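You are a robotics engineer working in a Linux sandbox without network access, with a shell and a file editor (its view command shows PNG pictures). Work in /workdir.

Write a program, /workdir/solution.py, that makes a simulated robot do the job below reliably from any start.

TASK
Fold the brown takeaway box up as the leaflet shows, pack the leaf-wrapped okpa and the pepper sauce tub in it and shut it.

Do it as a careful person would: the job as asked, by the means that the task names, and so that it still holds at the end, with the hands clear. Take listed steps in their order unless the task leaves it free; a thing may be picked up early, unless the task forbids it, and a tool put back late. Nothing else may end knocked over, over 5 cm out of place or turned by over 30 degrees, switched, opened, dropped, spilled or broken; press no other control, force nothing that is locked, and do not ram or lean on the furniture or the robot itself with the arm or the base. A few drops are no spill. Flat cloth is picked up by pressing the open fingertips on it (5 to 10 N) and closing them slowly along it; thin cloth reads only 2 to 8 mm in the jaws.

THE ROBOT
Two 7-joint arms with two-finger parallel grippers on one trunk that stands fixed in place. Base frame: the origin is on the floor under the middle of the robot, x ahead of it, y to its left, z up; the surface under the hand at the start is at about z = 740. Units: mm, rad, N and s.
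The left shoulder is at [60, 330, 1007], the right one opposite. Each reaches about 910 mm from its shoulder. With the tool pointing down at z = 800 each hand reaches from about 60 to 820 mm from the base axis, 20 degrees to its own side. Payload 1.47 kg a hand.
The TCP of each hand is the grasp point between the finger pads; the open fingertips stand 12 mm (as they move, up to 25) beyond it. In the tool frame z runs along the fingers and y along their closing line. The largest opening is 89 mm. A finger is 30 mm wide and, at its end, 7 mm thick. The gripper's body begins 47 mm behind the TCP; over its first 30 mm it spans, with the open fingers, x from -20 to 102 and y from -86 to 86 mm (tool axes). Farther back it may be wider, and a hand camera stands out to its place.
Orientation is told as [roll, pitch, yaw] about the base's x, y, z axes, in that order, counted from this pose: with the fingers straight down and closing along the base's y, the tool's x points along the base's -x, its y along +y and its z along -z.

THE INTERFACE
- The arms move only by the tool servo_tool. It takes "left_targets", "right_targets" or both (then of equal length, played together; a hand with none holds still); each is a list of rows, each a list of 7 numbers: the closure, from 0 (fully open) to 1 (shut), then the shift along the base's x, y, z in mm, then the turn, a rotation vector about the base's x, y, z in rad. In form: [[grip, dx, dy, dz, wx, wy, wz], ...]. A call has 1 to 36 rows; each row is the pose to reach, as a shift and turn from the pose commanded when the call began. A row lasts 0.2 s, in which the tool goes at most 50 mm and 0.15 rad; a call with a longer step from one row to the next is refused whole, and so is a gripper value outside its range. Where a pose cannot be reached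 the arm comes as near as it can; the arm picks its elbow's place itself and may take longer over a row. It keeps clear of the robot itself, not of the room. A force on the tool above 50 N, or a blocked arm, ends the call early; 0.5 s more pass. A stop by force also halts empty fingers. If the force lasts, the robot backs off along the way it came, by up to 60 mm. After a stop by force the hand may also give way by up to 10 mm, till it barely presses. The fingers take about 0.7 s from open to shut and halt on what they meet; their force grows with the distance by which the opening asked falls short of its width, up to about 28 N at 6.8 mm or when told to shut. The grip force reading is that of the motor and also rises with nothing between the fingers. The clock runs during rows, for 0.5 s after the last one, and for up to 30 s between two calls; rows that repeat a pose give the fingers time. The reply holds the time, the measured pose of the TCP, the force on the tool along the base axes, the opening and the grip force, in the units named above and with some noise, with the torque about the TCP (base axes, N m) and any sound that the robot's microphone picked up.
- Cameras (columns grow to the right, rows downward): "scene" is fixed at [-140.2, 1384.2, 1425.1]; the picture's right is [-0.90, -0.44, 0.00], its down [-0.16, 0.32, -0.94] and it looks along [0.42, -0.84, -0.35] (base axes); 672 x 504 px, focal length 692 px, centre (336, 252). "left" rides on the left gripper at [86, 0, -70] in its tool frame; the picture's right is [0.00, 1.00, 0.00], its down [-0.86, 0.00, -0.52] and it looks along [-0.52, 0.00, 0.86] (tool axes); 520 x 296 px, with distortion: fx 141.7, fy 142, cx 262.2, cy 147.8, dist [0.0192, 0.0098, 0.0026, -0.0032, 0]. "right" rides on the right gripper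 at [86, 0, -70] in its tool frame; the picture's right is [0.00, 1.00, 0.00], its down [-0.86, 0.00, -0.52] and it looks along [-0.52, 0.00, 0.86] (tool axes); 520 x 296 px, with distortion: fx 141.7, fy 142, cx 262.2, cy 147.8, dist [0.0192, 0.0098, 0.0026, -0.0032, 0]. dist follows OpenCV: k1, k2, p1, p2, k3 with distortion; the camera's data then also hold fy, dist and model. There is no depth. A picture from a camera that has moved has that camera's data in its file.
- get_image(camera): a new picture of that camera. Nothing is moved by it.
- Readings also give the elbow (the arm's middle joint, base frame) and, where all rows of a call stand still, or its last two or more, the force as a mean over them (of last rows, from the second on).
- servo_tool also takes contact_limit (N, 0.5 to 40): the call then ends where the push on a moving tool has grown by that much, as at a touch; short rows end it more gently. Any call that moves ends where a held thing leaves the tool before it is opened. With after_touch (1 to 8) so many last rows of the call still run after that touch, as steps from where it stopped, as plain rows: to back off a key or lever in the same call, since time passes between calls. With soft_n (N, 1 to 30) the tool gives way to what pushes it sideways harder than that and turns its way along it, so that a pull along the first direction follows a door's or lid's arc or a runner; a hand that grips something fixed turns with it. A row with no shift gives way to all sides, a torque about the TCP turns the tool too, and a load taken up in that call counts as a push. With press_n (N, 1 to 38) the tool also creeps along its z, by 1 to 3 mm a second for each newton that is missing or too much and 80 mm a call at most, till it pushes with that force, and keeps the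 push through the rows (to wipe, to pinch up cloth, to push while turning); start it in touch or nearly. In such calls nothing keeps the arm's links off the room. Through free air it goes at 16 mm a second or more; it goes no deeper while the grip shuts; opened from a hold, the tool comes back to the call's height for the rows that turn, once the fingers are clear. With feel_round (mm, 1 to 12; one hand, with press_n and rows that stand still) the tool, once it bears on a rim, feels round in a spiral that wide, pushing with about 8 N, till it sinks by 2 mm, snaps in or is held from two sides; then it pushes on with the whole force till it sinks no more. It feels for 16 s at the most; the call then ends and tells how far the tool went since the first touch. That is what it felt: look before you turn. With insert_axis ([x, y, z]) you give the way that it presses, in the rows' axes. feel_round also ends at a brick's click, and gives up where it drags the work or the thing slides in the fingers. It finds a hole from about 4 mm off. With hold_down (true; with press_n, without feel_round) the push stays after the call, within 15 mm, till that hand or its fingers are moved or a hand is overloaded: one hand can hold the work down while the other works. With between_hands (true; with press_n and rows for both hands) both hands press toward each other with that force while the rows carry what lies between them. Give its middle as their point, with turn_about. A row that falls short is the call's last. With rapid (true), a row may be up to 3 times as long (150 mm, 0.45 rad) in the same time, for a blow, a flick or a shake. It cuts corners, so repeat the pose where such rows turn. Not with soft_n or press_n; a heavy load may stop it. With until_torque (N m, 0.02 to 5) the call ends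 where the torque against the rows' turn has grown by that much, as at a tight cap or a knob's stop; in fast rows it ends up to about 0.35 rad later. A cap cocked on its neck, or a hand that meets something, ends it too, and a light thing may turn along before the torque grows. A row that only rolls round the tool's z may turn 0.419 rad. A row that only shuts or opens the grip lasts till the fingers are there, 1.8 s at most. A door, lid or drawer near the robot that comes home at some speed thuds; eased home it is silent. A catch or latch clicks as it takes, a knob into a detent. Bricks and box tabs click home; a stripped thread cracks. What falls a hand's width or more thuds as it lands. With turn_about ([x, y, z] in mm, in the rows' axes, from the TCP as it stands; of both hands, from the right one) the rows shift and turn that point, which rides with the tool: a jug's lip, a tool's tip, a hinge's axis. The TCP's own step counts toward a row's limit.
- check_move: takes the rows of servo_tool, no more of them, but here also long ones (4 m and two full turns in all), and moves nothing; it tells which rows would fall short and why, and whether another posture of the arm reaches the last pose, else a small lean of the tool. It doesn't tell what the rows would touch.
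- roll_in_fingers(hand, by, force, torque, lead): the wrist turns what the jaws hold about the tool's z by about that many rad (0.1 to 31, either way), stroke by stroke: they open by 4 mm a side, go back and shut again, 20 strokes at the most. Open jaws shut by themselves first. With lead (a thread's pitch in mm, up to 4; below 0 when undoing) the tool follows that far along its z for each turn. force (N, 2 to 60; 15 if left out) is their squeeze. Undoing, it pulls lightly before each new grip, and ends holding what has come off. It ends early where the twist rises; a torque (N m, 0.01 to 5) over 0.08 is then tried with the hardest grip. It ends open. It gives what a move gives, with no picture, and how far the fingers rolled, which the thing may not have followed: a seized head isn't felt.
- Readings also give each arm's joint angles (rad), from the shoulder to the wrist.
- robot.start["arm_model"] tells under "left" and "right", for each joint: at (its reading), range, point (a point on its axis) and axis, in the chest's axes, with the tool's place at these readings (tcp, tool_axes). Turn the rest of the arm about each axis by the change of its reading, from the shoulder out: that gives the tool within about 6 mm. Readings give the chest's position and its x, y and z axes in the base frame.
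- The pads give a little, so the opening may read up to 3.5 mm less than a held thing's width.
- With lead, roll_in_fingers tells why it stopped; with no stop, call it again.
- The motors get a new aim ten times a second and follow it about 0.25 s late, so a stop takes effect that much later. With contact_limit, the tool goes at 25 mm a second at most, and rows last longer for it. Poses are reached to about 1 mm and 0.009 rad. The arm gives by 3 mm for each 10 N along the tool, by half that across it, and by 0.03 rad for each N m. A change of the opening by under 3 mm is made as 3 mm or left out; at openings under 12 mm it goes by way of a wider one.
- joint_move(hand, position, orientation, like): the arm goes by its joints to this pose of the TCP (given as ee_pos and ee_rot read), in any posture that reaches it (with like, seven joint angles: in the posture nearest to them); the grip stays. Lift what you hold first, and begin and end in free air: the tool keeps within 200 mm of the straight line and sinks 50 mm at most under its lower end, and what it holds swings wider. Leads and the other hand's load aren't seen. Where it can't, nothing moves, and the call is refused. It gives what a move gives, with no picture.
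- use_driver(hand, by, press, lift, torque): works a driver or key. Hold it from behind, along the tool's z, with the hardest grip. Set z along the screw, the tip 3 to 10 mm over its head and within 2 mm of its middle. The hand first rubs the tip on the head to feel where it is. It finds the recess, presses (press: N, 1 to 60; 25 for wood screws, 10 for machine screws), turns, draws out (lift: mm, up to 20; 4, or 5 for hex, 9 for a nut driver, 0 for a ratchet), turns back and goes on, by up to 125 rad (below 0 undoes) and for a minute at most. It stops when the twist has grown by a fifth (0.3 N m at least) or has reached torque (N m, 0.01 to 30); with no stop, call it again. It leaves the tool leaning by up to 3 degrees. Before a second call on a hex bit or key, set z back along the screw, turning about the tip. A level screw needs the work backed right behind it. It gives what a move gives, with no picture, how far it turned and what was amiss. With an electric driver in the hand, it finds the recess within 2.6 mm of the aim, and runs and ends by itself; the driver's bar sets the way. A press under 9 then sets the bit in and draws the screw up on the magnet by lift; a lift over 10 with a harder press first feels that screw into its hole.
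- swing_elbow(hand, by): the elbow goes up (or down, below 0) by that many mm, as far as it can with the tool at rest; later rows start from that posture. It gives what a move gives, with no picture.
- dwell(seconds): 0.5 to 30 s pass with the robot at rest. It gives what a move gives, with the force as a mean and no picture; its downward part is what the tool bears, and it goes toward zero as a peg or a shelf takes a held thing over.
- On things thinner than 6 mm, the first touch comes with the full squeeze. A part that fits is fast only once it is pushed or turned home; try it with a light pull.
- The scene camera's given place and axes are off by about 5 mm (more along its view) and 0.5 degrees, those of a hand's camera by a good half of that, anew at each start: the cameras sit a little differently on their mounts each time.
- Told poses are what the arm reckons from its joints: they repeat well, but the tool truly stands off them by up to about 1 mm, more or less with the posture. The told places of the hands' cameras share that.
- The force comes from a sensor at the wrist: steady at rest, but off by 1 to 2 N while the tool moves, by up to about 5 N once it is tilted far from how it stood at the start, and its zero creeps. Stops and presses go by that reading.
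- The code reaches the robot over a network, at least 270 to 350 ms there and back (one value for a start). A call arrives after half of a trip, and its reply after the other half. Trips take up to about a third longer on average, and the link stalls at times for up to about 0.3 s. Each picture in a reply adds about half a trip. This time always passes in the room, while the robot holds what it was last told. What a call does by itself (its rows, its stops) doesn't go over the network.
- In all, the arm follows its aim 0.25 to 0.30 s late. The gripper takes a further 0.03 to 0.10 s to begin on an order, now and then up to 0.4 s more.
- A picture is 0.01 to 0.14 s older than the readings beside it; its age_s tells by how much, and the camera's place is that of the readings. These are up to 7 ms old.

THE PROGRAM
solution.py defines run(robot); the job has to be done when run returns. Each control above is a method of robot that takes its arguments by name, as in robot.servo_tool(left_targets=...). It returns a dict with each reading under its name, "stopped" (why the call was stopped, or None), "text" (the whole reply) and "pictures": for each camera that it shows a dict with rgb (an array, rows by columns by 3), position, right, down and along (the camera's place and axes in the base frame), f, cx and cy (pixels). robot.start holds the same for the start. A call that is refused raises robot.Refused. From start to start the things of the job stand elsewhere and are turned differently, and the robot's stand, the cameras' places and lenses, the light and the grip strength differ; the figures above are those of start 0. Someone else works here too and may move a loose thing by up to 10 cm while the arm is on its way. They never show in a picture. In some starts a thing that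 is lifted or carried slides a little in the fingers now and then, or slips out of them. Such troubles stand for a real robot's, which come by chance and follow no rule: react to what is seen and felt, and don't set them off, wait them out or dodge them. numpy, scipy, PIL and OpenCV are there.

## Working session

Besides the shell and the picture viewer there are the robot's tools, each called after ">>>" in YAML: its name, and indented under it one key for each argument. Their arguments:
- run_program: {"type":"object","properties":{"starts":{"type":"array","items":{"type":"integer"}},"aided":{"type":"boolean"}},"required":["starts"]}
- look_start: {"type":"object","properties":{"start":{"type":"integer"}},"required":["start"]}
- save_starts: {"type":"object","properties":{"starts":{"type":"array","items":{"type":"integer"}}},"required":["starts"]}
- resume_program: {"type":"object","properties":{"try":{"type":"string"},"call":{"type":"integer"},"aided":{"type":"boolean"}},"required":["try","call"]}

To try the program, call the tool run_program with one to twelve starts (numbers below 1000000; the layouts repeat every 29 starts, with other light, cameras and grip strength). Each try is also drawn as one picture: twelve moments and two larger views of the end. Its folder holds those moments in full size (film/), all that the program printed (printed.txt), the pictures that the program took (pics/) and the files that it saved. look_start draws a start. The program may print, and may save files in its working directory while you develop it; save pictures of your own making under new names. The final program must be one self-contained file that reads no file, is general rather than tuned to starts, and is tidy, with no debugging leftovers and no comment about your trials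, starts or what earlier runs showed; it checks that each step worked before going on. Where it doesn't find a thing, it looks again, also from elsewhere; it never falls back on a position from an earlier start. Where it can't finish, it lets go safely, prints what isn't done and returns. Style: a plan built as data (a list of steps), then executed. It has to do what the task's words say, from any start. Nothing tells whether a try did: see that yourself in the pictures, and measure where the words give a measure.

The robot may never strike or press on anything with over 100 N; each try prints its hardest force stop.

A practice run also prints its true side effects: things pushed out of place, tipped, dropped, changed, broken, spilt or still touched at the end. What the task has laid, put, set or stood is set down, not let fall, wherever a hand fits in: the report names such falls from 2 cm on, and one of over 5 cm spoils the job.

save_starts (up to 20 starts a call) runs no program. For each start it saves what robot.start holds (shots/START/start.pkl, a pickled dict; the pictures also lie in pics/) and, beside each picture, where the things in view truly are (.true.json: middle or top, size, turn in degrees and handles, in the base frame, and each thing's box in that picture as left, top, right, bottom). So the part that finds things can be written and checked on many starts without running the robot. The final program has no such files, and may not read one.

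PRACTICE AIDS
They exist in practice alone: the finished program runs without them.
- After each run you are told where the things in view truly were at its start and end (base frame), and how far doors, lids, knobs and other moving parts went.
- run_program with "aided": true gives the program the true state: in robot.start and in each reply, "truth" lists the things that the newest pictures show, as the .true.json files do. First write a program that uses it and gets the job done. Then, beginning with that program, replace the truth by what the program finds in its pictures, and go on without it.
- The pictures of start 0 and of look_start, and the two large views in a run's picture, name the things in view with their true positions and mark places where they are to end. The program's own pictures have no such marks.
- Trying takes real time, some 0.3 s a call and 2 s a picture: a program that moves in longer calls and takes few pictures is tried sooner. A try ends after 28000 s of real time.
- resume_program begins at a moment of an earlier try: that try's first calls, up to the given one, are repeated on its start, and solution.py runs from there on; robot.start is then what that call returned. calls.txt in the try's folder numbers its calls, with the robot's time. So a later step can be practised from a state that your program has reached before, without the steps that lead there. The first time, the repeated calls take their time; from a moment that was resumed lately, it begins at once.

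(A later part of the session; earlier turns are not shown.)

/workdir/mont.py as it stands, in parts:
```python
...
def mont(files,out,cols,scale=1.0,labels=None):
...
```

```bash
cd /workdir; for r in 029 036 043; do echo "== $r"; cut -c1-230 runs/${r}_start20/log.txt; done; ls runs/045_start20 runs/045_start20/*/ | head -50
```

```text
== 029
hold l:-0.4,199.8,200.5 F0.4,0.3,-0.1 r:2.4,-44.2,3.3 F-8.5,-3.8,23.3 c236  box=412,224,741,-59,t0 
 down-0.6 l:0.1,125.5,2.8 F0.2,0.7,2.2 r:1.1,-45.1,3.3 F-7.4,-2.7,22.7 c100  box=412,224,741,-59,t0 
 in5.7 l:0.1,117.5,2.3 F-0.1,10.2,7.4 r:1.4,-45.2,3.3 F-7.0,-2.6,22.5 c92  box=412,224,741,-59,t0 
 up l:-0.1,115.9,15.2 F3.6,9.4,-2.1 r:1.4,-45.4,3.3 F-7.2,-2.9,22.8 c89 LS=15 box=412,224,741,-59,t0 
 arc35 l:-0.2,109.0,29.4 F1.7,10.3,1.1 r:1.7,-45.6,3.3 F-6.8,-2.8,22.7 c81 LS=33 box=412,224,741,-59,t0 
 back l:0.0,120.6,3.5 F-0.1,0.2,-0.4 r:1.7,-45.5,3.3 F-6.5,-2.5,22.6 c96 LS=9 box=413,224,741,-59,t0 
 arc52 l:-0.1,99.7,31.9 F-0.0,9.8,4.5 r:2.5,-46.9,3.2 F-6.0,-4.1,22.4 c72 LS=48 box=414,223,741,-58,t0 
 over l:1.4,38.9,32.7 F-1.4,8.1,8.9 r:3.1,-47.0,3.2 F-4.9,-3.6,22.0 c40 LBE=-28 LFE=-28 LS=147 box=414,223,741,-59,t0 
 off l:-0.1,80.2,43.3 F0.5,0.2,0.2 r:3.0,-46.9,3.3 F-4.8,-3.4,22.2 c57 LBE=-13 LFE=-13 LS=87 box=414,223,741,-59,t0 
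done l:0.6,79.7,172.4 F0.2,0.2,0.0 r:-1.4,-46.2,118.6 F-0.4,-0.1,0.0 c58 LBE=-13 LFE=-13 LS=87 box=413,222,741,-59,t0 
pinch l:0.5,92.0,18.1 F-0.3,1.2,4.6 r:-1.5,-218.6,149.8 F-0.4,-0.0,-0.2 c227 LBE=-13 LFE=-13 LS=87 box=413,222,741,-59,t0 
moved l:0.3,91.7,19.1 F-0.4,0.6,0.0 r:68.6,-211.3,149.9 F-0.4,-0.2,0.0 c228 LBE=-13 LFE=-13 LS=87 box=419,230,742,-80,t0 
hold l:0.2,44.5,2.8 F-9.2,3.8,24.9 r:69.2,-212.1,150.2 F-0.5,-0.4,-0.4 c211 LBE=-13 LFE=-13 LS=87 box=420,229,741,-80,t0 
 down-0.9 l:0.5,45.3,3.0 F-7.0,2.7,23.0 r:-0.4,-126.0,2.4 F0.7,0.4,1.7 c70 LBE=-13 LFE=-13 LS=87 box=421,229,741,-80,t0 
 in7.6 l:1.0,45.3,3.0 F-5.9,2.7,21.9 r:0.1,-118.1,1.9 F-2.8,-9.0,5.5 c62 LBE=-13 LFE=-13 LS=87 box=421,229,741,-80,t0 
 up l:1.2,45.5,3.0 F-6.2,3.0,22.3 r:0.1,-117.1,12.3 F0.6,-7.3,-2.1 c59 LBE=-13 LFE=-13 LS=87 RS=12 box=421,229,741,-80,t0 
 arc35 l:1.5,45.8,3.0 F-5.0,3.6,21.4 r:0.7,-111.2,26.6 F-1.4,-9.8,0.5 c52 LBE=-13 LFE=-13 LS=87 RS=29 box=421,230,741,-80,t0 
 back l:1.4,45.8,3.1 F-4.9,3.1,21.5 r:-0.3,-120.7,3.5 F-0.5,-0.2,0.0 c67 LBE=-13 LFE=-13 LS=87 RS=9 box=421,230,741,-80,t0 
 arc52 l:2.1,46.2,3.2 F-3.4,4.3,20.8 r:1.3,-104.0,31.4 F-2.2,-10.5,3.8 c44 LBE=-13 LFE=-13 LS=87 RS=43 box=422,231,741,-80,t0 
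 over l:2.5,46.4,3.2 F-2.5,4.3,19.6 r:0.8,-38.6,34.3 F-2.4,-6.3,7.2 c8 LBE=-13 LFE=-13 LS=87 RBE=-26 RFE=-26 RS=146 box=422,231,741,-80,t0 
 off l:2.5,46.3,3.2 F-3.2,3.8,20.4 r:-0.1,-79.7,43.5 F-0.3,-0.1,-0.1 c25 LBE=-13 LFE=-13 LS=87 RBE=-12 RFE=-12 RS=86 box=422,231,741,-80,t0 
done l:-0.8,45.9,128.8 F-0.2,0.4,0.4 r:0.5,-80.1,172.2 F-0.4,-0.0,-0.2 c25 LBE=-13 LFE=-13 LS=87 RBE=-12 RFE=-12 RS=86 box=422,231,741,-80,t0 
pinch l:0.2,91.8,18.1 F-0.8,0.6,2.0 r:-2.7,-170.5,149.1 F-0.5,-0.0,-0.1 c179 LBE=-13 LFE=-13 LS=87 RBE=-12 RFE=-12 RS=86 box=422,231,742,-80,t0 
 ear l:0.6,91.7,17.9 F-0.7,0.5,6.1 r:-51.3,-67.4,27.4 F-0.5,0.6,-0.2 c64 LBE=-13 LFE=-13 LS=87 RBE=-12 RFE=146 RS=72 box=423,231,741,-80,t0 
 off l:0.5,91.8,17.9 F-1.1,1.2,7.4 r:-83.0,-52.0,87.8 F-0.7,-0.1,-0.3 c81 LBE=-13 LFE=-13 LS=87 RBE=-12 RFE=85 RS=72 box=422,231,741,-80,t0 
 ear l:0.2,91.6,17.9 F0.7,-0.4,1.2 r:51.4,-67.9,27.2 F-0.4,0.5,0.2 c64 LBE=-13 LFE=-13 LS=87 RBE=148 RFE=85 RS=73 box=422,230,742,-80,t0 
 off l:0.3,91.7,17.9 F-0.9,1.0,2.9 r:82.5,-51.1,87.4 F-0.6,-0.3,0.1 c80 LBE=-13 LFE=-13 LS=87 RBE=88 RFE=85 RS=73 box=422,231,742,-80,t0 
done l:-0.1,98.7,137.4 F0.3,0.7,0.0 r:82.9,-51.5,127.8 F-0.6,-0.3,-0.4 c74 LBE=-13 LFE=-13 LS=87 RBE=88 RFE=85 RS=73 box=422,231,742,-80,t0 
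pinch l:-0.1,98.5,137.3 F0.0,0.2,-0.1 r:0.8,-91.9,17.8 F-1.3,-0.8,2.3 c97 LBE=-13 LFE=-13 LS=87 RBE=88 RFE=85 RS=87 box=422,232,741,-80,t0 
 ear l:-51.0,67.8,27.4 F-0.8,0.0,0.3 r:0.2,-93.0,17.7 F0.3,0.7,1.4 c66 LBE=-13 LFE=149 LS=73 RBE=88 RFE=85 RS=87 box=422,232,742,-80,t0 
 off l:-83.0,51.2,88.7 F-0.0,0.4,-0.2 r:0.1,-93.1,17.8 F-1.2,-1.1,2.8 c81 LBE=-13 LFE=88 LS=73 RBE=88 RFE=85 RS=87 box=422,231,742,-80,t0 
 ear l:50.9,68.0,27.0 F0.8,0.3,0.3 r:0.0,-92.9,17.8 F-2.2,-0.4,3.3 c66 LBE=151 LFE=88 LS=73 RBE=88 RFE=85 RS=87 box=421,231,741,-80,t0 
 off l:81.8,52.3,88.3 F-0.8,0.6,-0.1 r:0.2,-93.0,17.8 F-0.8,-0.5,3.4 c82 LBE=89 LFE=88 LS=73 RBE=88 RFE=85 RS=87 box=422,231,741,-80,t0 
done l:82.5,50.6,127.6 F0.1,0.2,0.0 r:-0.2,-99.1,138.5 F-0.6,-0.1,-0.1 c75 LBE=89 LFE=88 LS=73 RBE=88 RFE=85 RS=87 box=422,232,741,-80,t0 
pinch l:0.3,92.3,17.5 F0.2,0.3,0.3 r:-0.5,-160.0,139.4 F-1.1,-0.2,-0.3 c170 LBE=89 LFE=88 LS=87 RBE=88 RFE=85 RS=87 box=422,232,742,-80,t0 
moved l:-0.3,91.8,18.5 F0.4,0.5,-0.1 r:-63.5,-126.6,139.4 F-0.9,-0.0,-0.3 c146 LBE=89 LFE=88 LS=87 RBE=88 RFE=85 RS=87 box=489,210,742,-80,t0 
hold l:35.3,-0.1,3.2 F-7.6,5.7,26.8 r:-191.4,-58.5,130.1 F-0.8,0.0,-0.3 c136 LBE=89 LFE=88 LS=87 RBE=88 RFE=85 RS=87 box=490,209,741,-80,t0 
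 down-0.4 l:36.1,-0.9,3.2 F-6.3,4.9,26.1 r:-166.4,0.0,2.3 F-1.9,-0.8,2.0 c106 LBE=89 LFE=88 LS=87 RBE=88 RFE=85 RS=87 box=491,209,741,-80,t0 
 in12.6 l:38.2,-1.3,3.2 F-1.5,3.0,23.3 r:-155.0,1.0,2.2 F-11.0,-3.1,5.8 c94 LBE=89 LFE=88 LS=87 RBE=88 RFE=85 RS=87 box=493,209,741,-80,t0 
 up l:39.1,-1.2,2.9 F-0.5,2.4,22.8 r:-153.5,0.7,13.8 F-8.2,-0.6,0.3 c90 FW=3 IW=3 LBE=89 LFE=88 LS=87 RBE=88 RFE=85 RS=87 WT=3 box=494,209,741,-80,t0 
kink l:41.0,-1.2,3.4 F3.1,1.5,21.1 r:-118.1,1.4,50.9 F-6.8,-3.2,7.7 c57 IW=50 LBE=89 LFE=88 LS=87 RBE=88 RFE=85 RS=87 WT=23 box=496,209,741,-80,t0 
off l:41.0,-1.2,3.4 F2.7,1.7,21.6 r:-169.9,0.2,72.1 F-0.2,-0.3,-0.3 c92 IW=21 LBE=89 LFE=88 LS=87 RBE=88 RFE=85 RS=87 WT=7 box=496,209,741,-80,t0 
 a30 l:35.0,-0.1,3.4 F2.5,1.5,21.5 r:-164.7,-0.2,35.0 F-1.6,-0.0,-1.0 c97 FW=11 IW=32 LBE=89 LFE=88 LS=87 RBE=88 RFE=85 RS=87 WT=15 box=496,209,741,-80,t0 
 a60 l:35.0,-0.1,3.4 F2.3,1.3,21.9 r:-127.8,-0.5,70.2 F-2.3,-0.2,-1.0 c102 FW=37 IW=38 LBE=89 LFE=88 LS=87 RBE=88 RFE=85 RS=87 WT=18 box=496,209,741,-80,t0 
 a90 l:35.0,-0.1,3.4 F2.0,1.7,21.8 r:-94.0,0.2,79.4 F-2.2,-0.2,1.6 c70 FW=66 IW=39 LBE=89 LFE=88 LS=87 RBE=88 RFE=86 RS=86 WT=18 box=496,209,741,-80,t0 
 roll1 l:35.0,-0.1,3.4 F2.4,1.3,21.5 r:-78.1,0.0,70.6 F-0.8,-0.2,3.0 c43 FW=87 IW=40 LBE=89 LFE=89 LS=87 RBE=87 RFE=89 RS=86 WT=19 box=496,209,741,-80,t0 
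 roll2 l:35.0,-0.1,3.4 F2.7,1.1,21.4 r:-67.7,0.5,58.5 F-2.0,-0.3,4.2 c33 FW=90 IW=50 LBE=89 LFE=90 LS=87 RBE=87 RFE=91 RS=86 WT=25 box=496,209,741,-80,t0 
 be0 gap47.9 l:35.0,-0.1,3.4 F2.6,1.3,21.8 r:-56.2,0.5,47.6 F-1.8,-0.5,3.9 c21 FW=90 IW=59 LBE=89 LFE=91 LS=87 RBE=87 RFE=91 RS=86 WT=33 box=496,209,741,-80,t0 
 be15 gap45.6 l:34.9,-0.2,3.4 F2.4,1.4,21.7 r:-57.1,0.2,42.0 F-1.4,-0.6,5.2 c13 FW=90 IW=69 LBE=89 LFE=91 LS=87 RBE=87 RFE=92 RS=86 WT=37 box=496,209,741,-80,t0 
stopped: stopped in row 4 (right hand): the held thing left the tool; the commanded pose is now the measured one
 be30 gap41.2 l:35.1,-0.2,4.3 F-0.2,1.3,3.3 r:-57.7,0.3,35.5 F-0.3,0.6,2.0 c9 FW=90 IW=85 LBE=89 LFE=90 LS=87 RBE=87 RFE=91 RS=86 WT=34 box=496,209,741,-80,t0 ['stopped in row 4 (right hand): the held thing left the tool; the comm
stopped: stopped in row 5 (right hand): the held thing left the tool; the commanded pose is now the measured one
 be45 gap35.3 l:35.2,-0.3,4.6 F0.0,0.8,1.3 r:-60.6,0.3,27.7 F-1.0,0.2,1.6 c13 FW=90 IW=99 LBE=89 LFE=90 LS=87 RBE=87 RFE=90 RS=86 WT=34 box=496,209,741,-80,t0 ['stopped in row 5 (right hand): the held thing left the tool; the comm
stopped: stopped in row 3 (right hand): the held thing left the tool; the commanded pose is now the measured one
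 be60 gap29.1 l:35.1,-0.2,4.7 F0.2,0.7,0.1 r:-61.3,0.7,27.0 F0.7,-0.0,2.1 c12 FW=88 IW=110 LBE=89 LFE=89 LS=87 RBE=87 RFE=89 RS=86 WT=32 box=498,211,741,-80,t0 ['stopped in row 3 (right hand): the held thing left the tool; the com
 be75 gap22.1 l:35.1,-0.1,4.7 F-0.2,0.4,0.1 r:-70.7,0.1,17.5 F-0.5,0.1,1.1 c14 FW=90 IW=125 LBE=89 LFE=90 LS=87 RBE=87 RFE=90 RS=87 WT=34 box=492,209,742,-80,t0 
 shut gap9.2 l:35.1,-0.1,4.7 F0.2,0.7,0.0 r:-74.2,1.1,14.8 F-2.1,-0.4,3.9 c16 FW=91 IW=123 LBE=89 LFE=90 LS=88 RBE=87 RFE=90 RS=88 WT=56 box=495,211,742,-80,t0 
 open l:35.1,-0.1,4.7 F-0.3,0.5,0.2 r:-74.3,-0.0,12.6 F-0.2,-0.1,0.1 c16 FW=86 IW=100 LBE=89 LFE=89 LS=88 RBE=87 RFE=89 RS=88 WT=38 box=483,208,741,-80,t0 
done l:35.4,0.3,134.5 F-0.1,0.7,-0.4 r:-131.4,-40.2,131.8 F-0.7,0.2,-0.4 c71 BW=3 FW=72 IW=104 LBE=88 LFE=88 LS=90 L=16 RBE=87 RFE=88 RS=90 WT=17 box=416,156,824,-80,t27 
== 036
start l:54.0,183.2,185.5 F0.0,0.2,-0.4 r:-70.7,-1.5,28.7 F-0.7,-1.2,3.6 c178 FW=90 IW=121 LBE=89 LFE=90 LS=88 RBE=87 RS=88 WT=49 box=490,228,741,-82,t0 
gap13.2 l:54.0,183.3,185.4 F0.2,0.3,-0.3 r:-73.7,5.1,33.9 F-0.6,0.3,-0.8 c187 FW=90 IW=122 LBE=89 LFE=90 LS=88 RBE=87 RS=88 WT=50 box=486,234,744,-82,t1 
 w26 gap12.3 l:53.9,183.3,185.5 F0.1,0.3,-0.1 r:-73.8,5.7,28.7 F-1.8,-0.5,5.9 c191 FW=90 IW=121 LBE=89 LFE=90 LS=88 RBE=87 RS=88 WT=53 box=487,235,741,-82,t0 
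 w18 gap12.0 l:53.7,183.1,185.7 F0.2,0.6,-0.2 r:-73.9,5.7,26.9 F-4.3,-4.1,17.3 c190 FW=90 IW=120 LBE=89 LFE=90 LS=88 RBE=87 RS=88 WT=55 box=487,235,741,-82,t0 
 w12 gap12.3 l:53.7,183.1,185.8 F-0.0,0.4,-0.3 r:-73.7,5.9,25.6 F-5.8,-6.2,25.3 c190 FW=90 IW=113 LBE=89 LFE=90 LS=88 RBE=87 RS=88 WT=62 box=487,235,741,-82,t0 
 w6 gap12.9 l:53.5,183.1,185.9 F0.0,0.2,-0.1 r:-72.8,6.2,24.5 F-7.9,-9.0,32.7 c189 FW=90 IW=106 LBE=89 LFE=90 LS=88 RBE=87 RS=88 WT=69 box=488,235,742,-83,t0 
 w0 gap12.9 l:53.3,182.8,186.2 F0.4,0.4,-0.3 r:-72.4,6.5,24.0 F-9.3,-12.1,42.4 c189 FW=90 IW=106 LBE=89 LFE=90 LS=88 RBE=87 RS=88 WT=69 box=488,235,742,-83,t0 
 dwell l:53.4,183.0,186.1 F0.0,0.3,-0.4 r:-70.4,7.5,23.0 F-7.6,-7.4,39.0 c187 FW=90 IW=106 LBE=89 LFE=90 LS=88 RBE=87 RS=88 WT=69 box=491,235,741,-84,t0 
shut gap10.9 l:53.6,183.1,186.0 F-0.1,0.5,-0.3 r:-71.4,8.4,22.7 F-1.0,-2.9,38.4 c187 BW=-2 FW=90 IW=106 LBE=89 LFE=90 LS=89 RBE=87 RS=88 WT=74 box=492,236,744,-84,t2 
open gap14.3 l:53.5,183.1,186.1 F0.0,0.2,-0.1 r:-68.7,8.7,21.3 F-6.3,-3.5,36.1 c187 FW=91 IW=93 LBE=89 LFE=91 LS=89 RBE=87 RS=89 WT=87 box=492,236,741,-84,t0 ['heard: click, click']
up gap14.3 l:54.0,183.4,185.6 F-0.0,0.6,0.0 r:-71.1,5.0,33.2 F-0.7,0.1,-0.3 c187 FW=89 IW=92 LBE=89 LFE=90 LS=89 RBE=87 RS=89 WT=87 box=492,231,741,-84,t0 
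== 043
start l:259.7,1.2,161.8 F0.1,-0.2,0.0 r:201.3,54.1,4.2 F-12.6,4.8,31.0 c67 FW=89 IW=93 LBE=89 LS=89 LF=74 RBE=87 RS=89 WT=87 box=452,119,742,-5,t0 
 down-0.7 l:204.6,-113.5,2.6 F-0.2,0.5,3.0 r:202.0,54.0,4.2 F-10.5,4.1,30.0 c98 FW=89 IW=93 LBE=89 LS=89 LF=74 RBE=87 RS=89 WT=87 box=452,120,742,-5,t0 
 up l:205.1,-86.1,24.6 F0.1,-0.3,0.3 r:202.4,54.1,4.2 F-9.8,4.2,29.7 c68 FW=89 IW=93 LBE=89 LS=89 LF=74 RBE=87 RLW=4 RS=89 WT=86 box=452,120,742,-5,t0 
 out l:204.9,-109.6,24.0 F0.3,-0.3,0.3 r:202.6,54.2,4.1 F-9.5,4.2,29.6 c91 FW=89 IW=93 LBE=89 LS=89 LF=74 RBE=87 RLW=4 RS=89 WT=86 box=452,120,742,-5,t0 
pass 1 lost
 back l:205.0,-109.1,3.4 F0.3,-0.4,-0.1 r:202.6,54.2,4.1 F-9.7,4.3,29.8 c93 FW=89 IW=93 LBE=89 LS=89 LF=74 RBE=87 RLW=4 RS=89 WT=86 box=452,120,742,-5,t0 
 arc52 l:205.5,-94.8,30.7 F1.8,-8.9,3.2 r:202.8,54.3,4.1 F-8.7,4.0,29.3 c74 FW=89 IW=93 LBE=89 LS=89 LF=74 RBE=87 RLW=47 RS=89 WT=86 box=452,121,742,-5,t0 
 over l:205.5,-38.2,25.1 F0.9,-0.8,3.4 r:203.1,54.2,4.1 F-7.9,3.5,29.1 c47 FW=89 IW=93 LBE=89 LS=89 LF=74 RBE=87 RLW=160 RS=89 WT=86 box=452,121,742,-5,t0 
 off l:205.2,-71.8,37.6 F0.4,-0.1,0.1 r:203.2,54.0,4.2 F-7.7,3.3,29.1 c57 FW=89 IW=93 LBE=89 LS=89 LF=74 RBE=87 RLW=95 RS=89 WT=86 box=452,121,742,-5,t0 
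rwing l:207.3,-73.1,166.9 F0.3,-0.5,0.0 r:197.7,55.9,106.4 F0.3,0.2,0.0 c66 FW=89 IW=93 LBE=89 LS=89 LF=74 RBE=87 RLW=95 RS=89 WT=86 box=451,117,742,-5,t0 
hold l:253.4,153.3,170.8 F0.3,-0.3,-0.1 r:200.1,-45.2,3.8 F-10.1,7.6,30.1 c140 IW=93 LBE=89 LS=89 LF=74 RBE=87 RFE=90 RLW=95 RS=89 WT=86 box=456,123,742,-5,t0 
 down0.0 l:204.6,112.9,2.8 F0.8,-0.4,1.6 r:200.7,-45.7,3.8 F-7.6,7.2,29.3 c28 IW=93 LBE=89 LS=89 LF=74 RBE=87 RFE=90 RLW=95 RS=89 WT=86 box=456,123,742,-5,t0 
 up l:205.1,90.2,24.4 F0.6,0.4,0.1 r:201.7,-48.7,3.7 F-4.1,2.8,29.4 c23 IW=93 LBE=89 LLW=5 LS=89 LF=74 RBE=87 RFE=90 RLW=95 RS=89 WT=86 box=460,124,742,-5,t0 
 out l:204.6,113.7,25.2 F0.3,-0.1,-0.1 r:201.8,-48.8,3.7 F-4.0,2.9,29.4 c30 IW=93 LBE=89 LLW=5 LS=89 LF=74 RBE=87 RFE=90 RLW=95 RS=89 WT=86 box=460,124,742,-5,t0 
pass 1 lost
 back l:205.8,109.4,3.4 F0.1,-0.2,0.2 r:201.8,-48.8,3.7 F-4.0,3.1,29.2 c27 IW=93 LBE=89 LLW=5 LS=89 LF=74 RBE=87 RFE=90 RLW=95 RS=89 WT=86 box=460,124,742,-5,t0 
 arc52 l:205.5,94.3,22.5 F1.6,11.1,1.7 r:202.0,-49.7,3.6 F-2.3,1.6,28.5 c22 IW=93 LBE=89 LLW=33 LS=89 LF=74 RBE=87 RFE=90 RLW=95 RS=89 WT=86 box=460,124,742,-5,t0 
 over l:205.1,36.1,24.6 F-0.2,1.2,3.3 r:202.1,-49.9,3.5 F-1.9,0.7,29.1 c20 IW=93 LBE=89 LLW=158 LS=89 LF=74 RBE=87 RFE=90 RLW=95 RS=89 WT=86 box=461,124,742,-5,t0 
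 off l:205.6,72.2,37.3 F0.1,-0.4,-0.2 r:202.1,-49.9,3.5 F-2.2,0.6,29.3 c22 IW=93 LBE=89 LLW=94 LS=89 LF=74 RBE=87 RFE=90 RLW=95 RS=89 WT=86 box=461,124,742,-5,t0 
lwing l:211.2,69.3,166.8 F0.1,0.0,-0.3 r:196.7,-43.4,100.6 F0.6,0.4,0.0 c30 IW=93 LBE=89 LLW=94 LS=89 LF=74 RBE=87 RFE=90 RLW=95 RS=89 WT=86 box=456,119,742,-4,t0 
vee l:261.4,149.0,169.5 F0.3,-0.4,-0.1 r:-73.7,-0.5,47.7 F-1.2,2.6,8.7 c344 FW=90 IW=93 LBE=89 LLW=94 LS=89 LF=74 RBE=87 RFE=91 RS=89 WT=86 box=456,118,741,-4,t0 
wing l:214.4,86.7,16.1 F-0.7,-0.5,0.6 r:-73.2,-0.5,44.9 F2.2,0.2,3.7 c275 FW=90 IW=93 LBE=89 LLW=90 LS=89 LF=74 RFE=90 RLW=95 RS=89 WT=86 box=455,118,742,-4,t0 
bw l:122.8,87.5,132.3 F2.4,0.9,-0.5 r:-75.6,-0.8,43.5 F-1.9,-1.0,1.4 c120 BW=57 FW=90 IW=93 LBE=89 LLW=90 LS=89 L=7 LF=74 RFE=90 RLW=95 RS=89 WT=86 box=455,115,743,-4,t1 
off l:123.9,87.0,225.0 F-0.3,-0.7,-0.6 r:-74.7,-0.2,43.8 F0.7,0.3,1.9 c206 BW=21 FW=90 IW=93 LBE=89 LLW=90 LS=89 LF=74 RBE=87 RFE=90 RS=89 WT=86 box=455,115,741,-4,t0 
under l:232.4,-0.6,57.0 F0.6,0.0,0.5 r:-71.6,-1.0,43.7 F1.1,-0.0,1.4 c288 BW=25 FW=90 IW=93 LBE=89 LLW=90 LS=89 LF=74 RFE=90 RLW=95 RS=89 WT=86 box=455,116,742,-4,t0 
up l:50.5,-0.7,118.4 F2.1,-0.1,1.3 r:-72.0,-1.1,43.5 F-1.2,0.2,0.9 c108 BW=90 FW=90 IW=93 LBE=90 LLW=90 L=22 LF=74 RBE=90 RFE=90 RLW=95 RS=89 WT=86 box=455,117,745,-4,t2 
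off l:330.8,0.1,199.7 F0.2,-0.2,0.0 r:-71.7,-1.1,43.6 F0.3,0.1,1.6 c359 BW=45 FW=90 IW=93 LBE=89 LS=89 L=9 LF=74 RBE=88 RFE=90 RS=89 WT=86 box=455,115,741,-4,t0 
free l:330.3,-0.1,199.6 F0.3,-0.2,0.2 r:-100.6,-0.8,169.6 F0.6,-0.2,-0.4 c338 BW=42 FW=89 IW=93 LBE=89 LS=89 L=9 LF=74 RBE=88 RFE=90 RS=89 WT=86 box=455,107,741,-4,t0 
{'name': 'leaf-wrapped okpa', 'centre': [367.0, -87.0, 765.0], 'size': [115.0, 53.0, 32.0], 'yaw': -25.0, 'tilt': 1, 'foot_top_z': [748.0, 781.0]}
62 61.6 0.0 [-0.1, 0.4, 0.0]
59 58.8 0.0 [0.0, 0.5, -0.1]
56 55.7 0.1 [0.1, 0.5, 0.1]
53 52.9 0.0 [0.0, 0.5, 0.1]
50 50.7 2.4 [-0.2, 0.7, 0.3]
47 49.3 8.1 [-0.2, 0.6, 0.7]
runs/045_start20:
calls.txt
film
film.png
log.txt
pics
printed.txt
solution.py

runs/045_start20/film/:
00_640s.png
01_640s.png
02_676s.png
03_676s.png
04_676s.png
05_712s.png
06_712s.png
07_750s.png
08_750s.png
09_750s.png
10_766s.png
11_766s.png

runs/045_start20/pics/:
322_right.json
322_right.png
342_left.json
342_left.png
```

```bash
cd /workdir; awk '/^def catch_edge/{p=1} /^def fold_flap/{p=0} p' runs/034_start20/solution.py; cut -c1-170 runs/034_start20/log.txt | sed 's/LBE=[0-9]* LFE=[0-9]* //; s/RBE=[0-9]* RFE=[0-9]* //'; head -5 runs/045_start20/calls.txt | cut -c1-200; cat lay.py mont.py
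```

```text
def catch_edge(b,h,F,c,o,L,yaw,n=10):
    c=np.array(c,float); o=np.array(o,float); O=F.M@np.r_[o,0]
    P=lambda d,w,lean=5,gap=44: pad(F,*(c+o*d),w,o,lean,gap,yaw)
    jm(b,h,P(L+6,90))
    b.go(**{h:[P(L+6,25),P(L+6,5)]},wait=2); f0=force(b,h)
    w=seek(b,h,lambda w:P(L+6,w),0.5,Z,2.5,f0,1.2); rep(b,F,f' down{w:.1f}')
    d=seek(b,h,lambda d:P(d,w),L-4,O,n,f0); rep(b,F,f' in{L-d:.1f}')
    b.go(**{h:[P(d,w+2),P(d+L*(cs(np.degrees(np.arcsin(14/L)))[0]-1),14)]},step=3,wait=1); rep(b,F,' up')
    if (force(b,h)-f0)@O>3: return P,L-d
    raise SystemExit
def lift_edge(b,h,F,c,o,L,yaw,upto=52):
    P,pre=catch_edge(b,h,F,c,o,L,yaw)
    b.go(**{h:[P(L*cs(t)[0]-pre,0.5+(L-3)*cs(t)[1]) for t in np.arange(35,np.degrees(np.arcsin(14/L)),-2.5)[::-1]]}); rep(b,F,' arc35')
    b.go(**{h:[P(L-7,L*.52),P(L+8,L*.3),P(L+8,1.5),P(L+1,1.5)]},step=10,wait=1); rep(b,F,' back')
    arc=lambda t: P(L*cs(t)[0]-np.interp(t,[12,20,35,60],[3,7,7,3]),max(1.5,(L-3)*cs(t)[1]-8))
    b.go(**{h:[arc(t) for t in np.arange(16,upto+1,4)]}); rep(b,F,f' arc{upto}')
    return P
start l:0.6,98.4,138.1 F-0.1,-0.1,0.0 r:-61.9,-126.6,139.3 F-0.5,-0.2,-0.1 c132 LS=87 RS=87 box=489,210,741,-80,t0 
hold l:36.1,-0.3,3.2 F-7.1,6.9,27.3 r:-190.5,-58.6,130.1 F-1.0,0.2,-0.1 c141 LS=87 RS=87 box=489,209,741,-80,t0 
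 down-1.0 l:36.7,-0.2,3.3 F-5.8,5.5,27.9 r:-166.7,-0.0,2.1 F-0.4,-0.7,3.8 c111 LS=87 RS=87 box=490,209,741,-80,t0 
 in12.8 l:38.6,-0.9,3.1 F-2.5,3.9,26.0 r:-155.0,1.2,1.9 F-10.9,-3.0,6.2 c98 LS=87 RS=87 box=492,209,741,-80,t0 
 up l:39.4,-1.4,3.1 F-1.9,3.4,27.6 r:-153.3,0.8,13.7 F-8.7,0.1,0.5 c94 FW=3 IW=3 LS=87 RS=87 WT=3 box=493,209,741,-80,t0 
kink l:41.4,-1.4,3.2 F0.1,3.1,28.5 r:-118.0,1.1,49.4 F-5.7,-1.3,6.0 c61 IW=53 LS=87 RS=87 WT=22 box=495,209,741,-80,t0 
off l:41.4,-1.4,3.2 F0.1,3.1,28.7 r:-171.2,-0.6,72.1 F-0.5,-0.0,0.0 c97 IW=23 LS=87 RS=87 WT=8 box=495,209,741,-80,t0 
 a30 l:35.6,-0.4,3.2 F0.1,3.0,28.4 r:-165.4,-0.5,34.6 F-1.2,-0.5,-0.9 c97 FW=11 IW=33 LS=87 RS=87 WT=14 box=495,209,741,-80,t0 
 a60 l:35.5,-0.5,3.2 F0.1,2.9,28.4 r:-127.3,0.3,70.1 F-2.0,-0.0,-0.5 c101 FW=35 IW=42 LS=87 RS=87 WT=18 box=495,209,741,-80,t0 
 a90 l:35.5,-0.5,3.2 F0.4,2.9,28.5 r:-94.0,0.4,79.9 F-2.2,-0.0,1.7 c75 FW=64 IW=42 LS=87 RS=86 WT=19 box=495,209,741,-80,t0 
 roll1 l:35.5,-0.5,3.2 F0.6,2.8,27.9 r:-78.6,0.1,70.1 F-1.1,0.1,3.2 c48 FW=84 IW=45 LS=87 RS=86 WT=19 box=495,209,741,-80,t0 
 roll2 l:35.5,-0.5,3.2 F0.3,2.9,28.4 r:-67.1,0.0,59.5 F-1.1,-0.2,4.2 c37 FW=90 IW=52 LS=87 RS=86 WT=22 box=495,209,741,-80,t0 
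 be0 gap47.6 l:35.5,-0.5,3.2 F0.3,2.9,28.5 r:-56.3,0.1,47.4 F-1.5,-0.2,4.1 c25 FW=90 IW=64 LS=87 RS=86 WT=29 box=495,209,741,-80,t0 
 be15 gap45.9 l:35.5,-0.5,3.2 F0.4,2.9,28.5 r:-56.5,0.2,41.4 F-1.1,0.1,4.3 c18 FW=90 IW=77 LS=87 RS=86 WT=30 box=495,209,741,-80,t0 
(held stop) 4
 be30 gap40.9 l:35.5,-0.6,3.2 F0.5,2.8,28.2 r:-58.3,-0.2,33.6 F-0.1,0.7,2.8 c14 FW=90 IW=95 LS=87 RS=86 WT=26 box=495,209,741,-80,t0 
(held stop) 4
 be45 gap34.4 l:35.5,-0.6,3.2 F0.3,2.6,28.2 r:-61.1,-0.2,28.5 F-2.0,-0.7,3.2 c17 FW=90 IW=109 LS=87 RS=86 WT=25 box=495,209,741,-80,t0 
 be60 gap28.3 l:35.6,-0.6,3.2 F0.5,2.5,28.3 r:-63.7,0.3,24.9 F-2.3,-1.4,5.1 c19 FW=90 IW=119 LS=87 RS=86 WT=25 box=495,209,741,-80,t0 
 be75 gap22.1 l:35.6,-0.6,3.2 F0.6,2.4,28.0 r:-66.8,0.4,22.6 F-1.5,-1.9,6.3 c17 FW=90 IW=125 LS=87 RS=86 WT=30 box=495,209,741,-80,t0 
 loose gap16.0 l:35.5,-0.7,3.2 F0.4,2.4,28.4 r:-69.8,0.4,22.0 F1.8,1.7,0.1 c18 FW=90 IW=124 LS=87 RS=87 WT=42 box=495,209,741,-80,t0 
lean l:59.6,200.7,185.5 F0.0,0.2,-0.4 r:-71.6,20.1,28.5 F-0.7,-1.2,3.6 c178 FW=90 IW=121 LS=88 RS=88 WT=49 box=490,228,741,-82,t0 
w24 l:59.6,200.7,185.5 F-0.1,0.2,-0.1 r:-71.8,21.1,26.2 F-0.9,-0.9,4.8 c179 FW=90 IW=122 LS=88 RS=88 WT=49 box=490,228,741,-82,t0 
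w21 l:59.6,200.8,185.5 F-0.1,0.2,-0.4 r:-72.1,21.0,22.8 F-1.5,-0.2,4.4 c181 FW=90 IW=121 LS=88 RS=88 WT=50 box=490,228,741,-82,t0 
w18 l:59.6,200.8,185.5 F0.2,0.3,-0.2 r:-72.6,21.7,19.8 F-2.0,0.2,4.8 c182 FW=90 IW=121 LS=88 RS=88 WT=51 box=489,228,741,-82,t0 
w15 l:59.5,200.8,185.5 F-0.1,0.2,-0.1 r:-72.7,21.7,18.5 F-2.6,-0.7,7.1 c184 FW=90 IW=121 LS=88 RS=88 WT=52 box=489,228,741,-82,t0 
w12 l:59.4,200.8,185.6 F0.4,0.1,-0.3 r:-72.6,21.6,17.9 F-3.8,-2.5,12.2 c183 FW=90 IW=121 LS=88 RS=88 WT=52 box=489,228,741,-82,t0 
w9 l:59.5,200.7,185.8 F0.0,0.2,-0.4 r:-72.4,21.6,17.7 F-4.7,-3.6,15.7 c182 FW=90 IW=120 LS=88 RS=88 WT=53 box=489,228,741,-82,t0 
w6 l:59.4,200.8,185.8 F-0.2,0.1,-0.2 r:-72.2,21.7,17.1 F-6.0,-5.7,20.6 c182 FW=90 IW=118 LS=88 RS=88 WT=54 box=489,228,741,-82,t0 
shut gap10.4 l:59.5,200.8,185.8 F0.1,0.2,-0.4 r:-71.8,23.2,16.6 F-4.9,-3.2,18.4 c181 FW=90 IW=120 LS=88 RS=88 WT=59 box=492,229,743,-82,t1 
open gap18.8 l:59.8,200.9,185.5 F0.6,0.4,0.0 r:-71.2,20.1,28.5 F-0.7,0.3,-0.7 c179 FW=90 IW=117 LS=88 RS=88 WT=50 box=488,226,748,-81,t2 
1 4.4 s joint_move
2 6.8 s servo_tool
3 10.7 s joint_move
4 13.0 s servo_tool
5 15.1 s servo_tool
import json,glob,numpy as np
def things(s):
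    T={}
    for f in glob.glob(f'/workdir/shots/{s}/pics/*.true.json'):
        for t in json.load(open(f))['things']: T[t['name']]=t
    return T
def poly(t):
    a=np.radians(t['yaw']); M=np.array([[np.cos(a),-np.sin(a)],[np.sin(a),np.cos(a)]]); w,d=t['size'][:2]
    return np.array(t['centre'][:2])+(np.array([[-1,-1],[1,-1],[1,1],[-1,1]])*[w/2,d/2])@M.T
if __name__=='__main__':
  for s in range(29):
    T=things(s); b=T['brown takeaway box']; o=f"{s:2d} box {b['centre'][0]:.0f},{b['centre'][1]:.0f},{b['yaw']+90:.0f}"
    for n in ('serving board','box leaflet'):
        if n in T:
            p=poly(T[n]); p=p[np.argsort(-p[:,1])[:2]]; o+=f" | {n[-5:]} "+' '.join('%d,%d'%tuple(x) for x in p)
    for n in ('leaf-wrapped okpa','pepper sauce tub'):
        if n in T: o+=" | %d,%d,%d"%(*T[n]['centre'][:2],T[n]['yaw'])
    print(o,[n for n in T if not n.startswith(('brown','serving','box','leaf','pepper'))])
import sys
from PIL import Image, ImageDraw
def mont(files,out,cols,scale=1.0,labels=None):
    ims=[Image.open(f).convert('RGB') if isinstance(f,str) else f for f in files]
    ims=[i.resize((int(i.width*scale),int(i.height*scale)),Image.LANCZOS) for i in ims]
    w=max(i.width for i in ims);h=max(i.height for i in ims)
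    rows=(len(ims)+cols-1)//cols
    M=Image.new('RGB',(w*cols,h*rows))
    for k,i in enumerate(ims):
        M.paste(i,((k%cols)*w,(k//cols)*h))
        if labels: ImageDraw.Draw(M).text(((k%cols)*w+3,(k//cols)*h+3),str(labels[k]),fill=(255,255,0))
    M.save(out)
```

```bash
cd /workdir; python3 -c "
from mont import mont
mont([f'shots/{s}/pics/000_{c}.png' for s in (11,1,7) for c in ('left','right')],'v/m.png',2,1.3,[f'{s}{c}' for s in (11,1,7) for c in ('left','right')])
" 2>&1 || ls shots/11 shots/11/*
```

```text
(no output)
```

View /workdir/v/m.png

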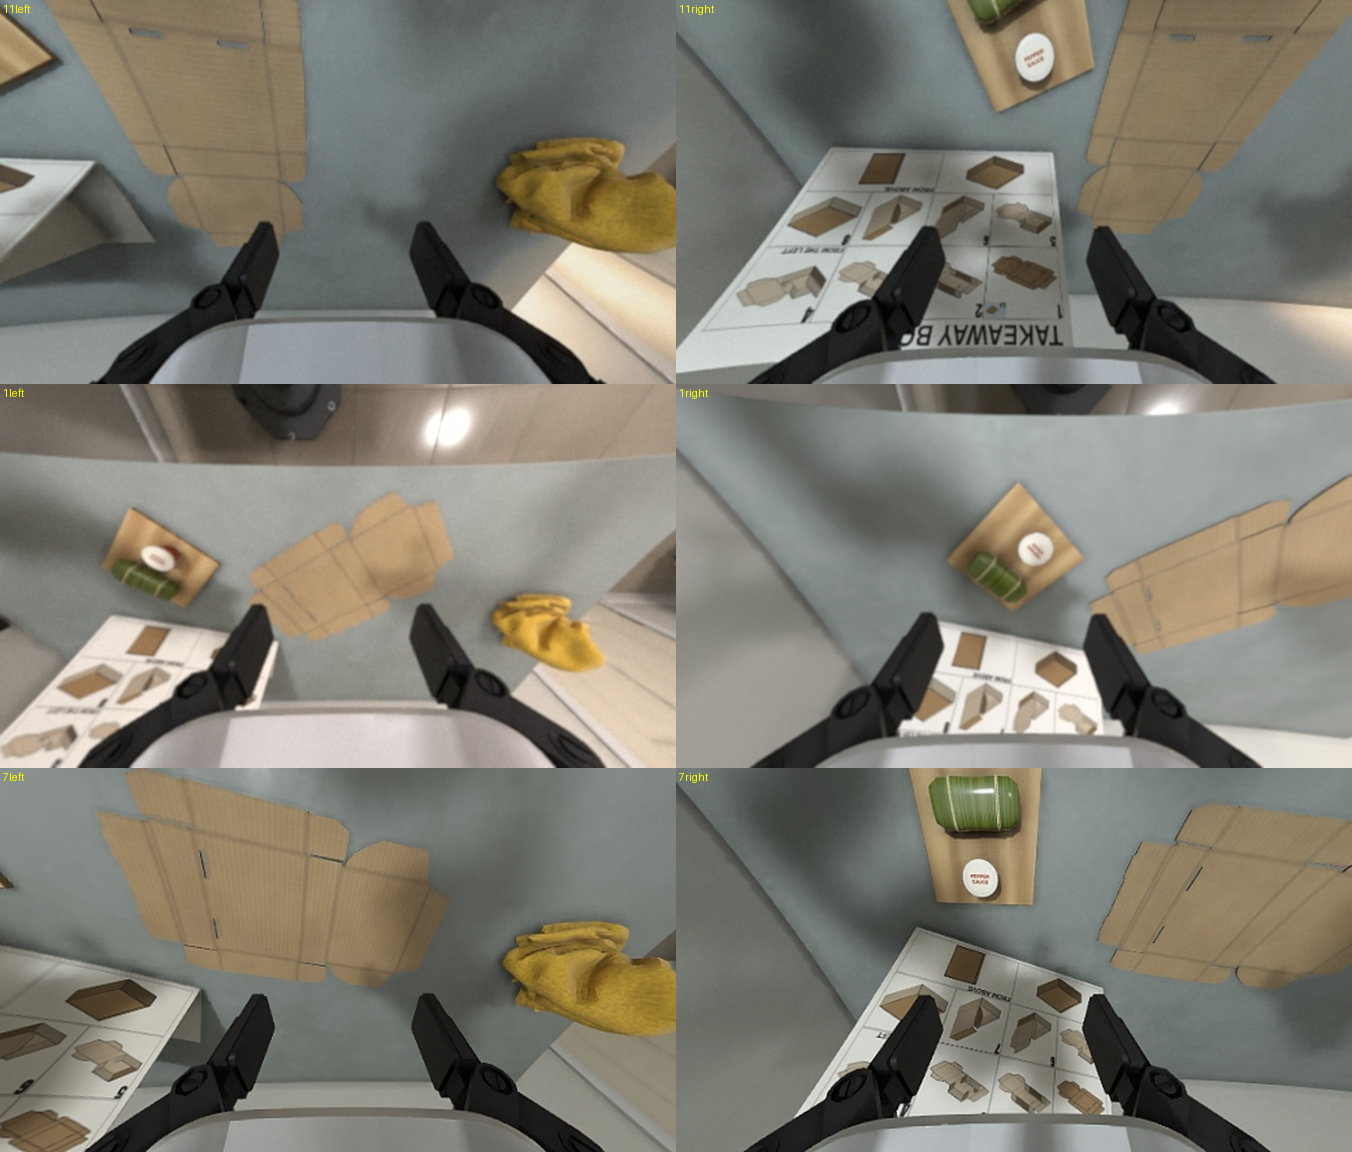

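```bash
cd /workdir; python3 lay.py | sed "s/\[.*//" | cut -c1-130
```

```text
 0 box 492,151,9 | board 399,-19 574,-60 | 509,-132,-100 | 424,-113,-103 
 1 box 605,177,121 | board 518,-54 398,-174 | aflet 786,30 971,-22 | 551,-208,-132 | 490,-146,-135 
 2 box 504,182,25 | board 455,-42 615,-124 | 459,-139,66 | 537,-179,63 
 3 box 533,140,40 | board 375,-25 542,-92 | 466,-154,-109 | 386,-121,-112 
 4 box 435,120,60 | board 390,-154 528,-269 | aflet 717,-16 901,-73 | 437,-304,-127 | 370,-248,-130 
 5 box 537,27,-2 | board 547,-158 377,-167 | 465,-211,6 | 469,-298,3 
 6 box 364,241,-9 | board 411,73 251,-8 | aflet 630,100 823,90 | 407,-24,-60 | 330,-64,-63 
 7 box 480,283,80 | board 278,-38 457,-45 | aflet 649,126 829,57 | 323,-125,91 | 410,-128,88 
 8 box 487,133,31 | board 481,-119 309,-172 | aflet 637,-111 828,-138 | 380,-239,110 | 463,-214,107 
 9 box 428,228,33 | board 533,-7 354,-20 | aflet 824,26 631,23 | 408,-102,97 | 495,-96,94 
10 box 539,119,-1 | board 444,-128 612,-151 | 510,-270,175 | 522,-184,172 
11 box 401,245,-4 | board 359,81 193,11 | aflet 497,30 690,27 | 271,-49,116 | 352,-15,113 
12 box 466,180,18 | board 378,-61 543,-102 | 428,-210,169 | 450,-125,166 
13 box 441,136,-11 | board 244,-79 423,-97 | 283,-168,87 | 370,-178,84 
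14 box 521,270,-6 | board 387,10 556,-7 | aflet 890,116 700,83 | 467,-46,-3 | 458,-133,-6 
15 box 471,168,-19 | board 309,-17 439,-126 | 344,-108,-37 | 288,-175,-40 
16 box 406,77,85 | 502,-212,-78 | 416,-226,-81 
17 box 471,73,9 | board 317,-170 479,-249 | aflet 611,-125 802,-155 | 323,-268,67 | 402,-306,64 
18 box 515,93,20 | board 542,-118 387,-190 | 486,-198,28 | 522,-277,25 
19 box 362,29,-5 | board 339,-132 484,-238 | aflet 601,-145 794,-152 | 396,-279,-123 | 325,-228,-126 
20 box 411,222,31 | board 314,-4 464,-84 | aflet 784,49 592,35 | 367,-87,-25 | 326,-164,-28 
21 box 535,137,13 | board 401,-72 283,-194 | aflet 593,-130 786,-140 | 437,-225,-131 | 375,-165,-134 
22 box 507,116,-18 | board 479,-69 613,-190 | aflet 830,-80 1017,-127 | 459,-165,51 | 524,-223,48 
23 box 443,226,-15 | board 462,38 315,-46 | 455,-119,-147 | 412,-43,-150 
24 box 379,38,1 | board 368,-133 211,-200 | aflet 643,-143 827,-200 | 309,-212,26 | 342,-292,23 
25 box 392,147,3 | board 402,-27 225,-58 | aflet 471,-5 664,-12 | 288,-135,103 | 373,-119,100 
26 box 415,167,-11 | board 324,-1 497,-51 | 429,-120,-103 | 345,-96,-106 
27 box 439,40,12 | board 433,-131 282,-208 | aflet 723,-108 540,-168 | 380,-212,30 | 420,-290,27 
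28 box 430,87,-2 | board 413,-141 250,-187 | aflet 677,-148 491,-198 | 346,-211,19 | 370,-295,16 
```

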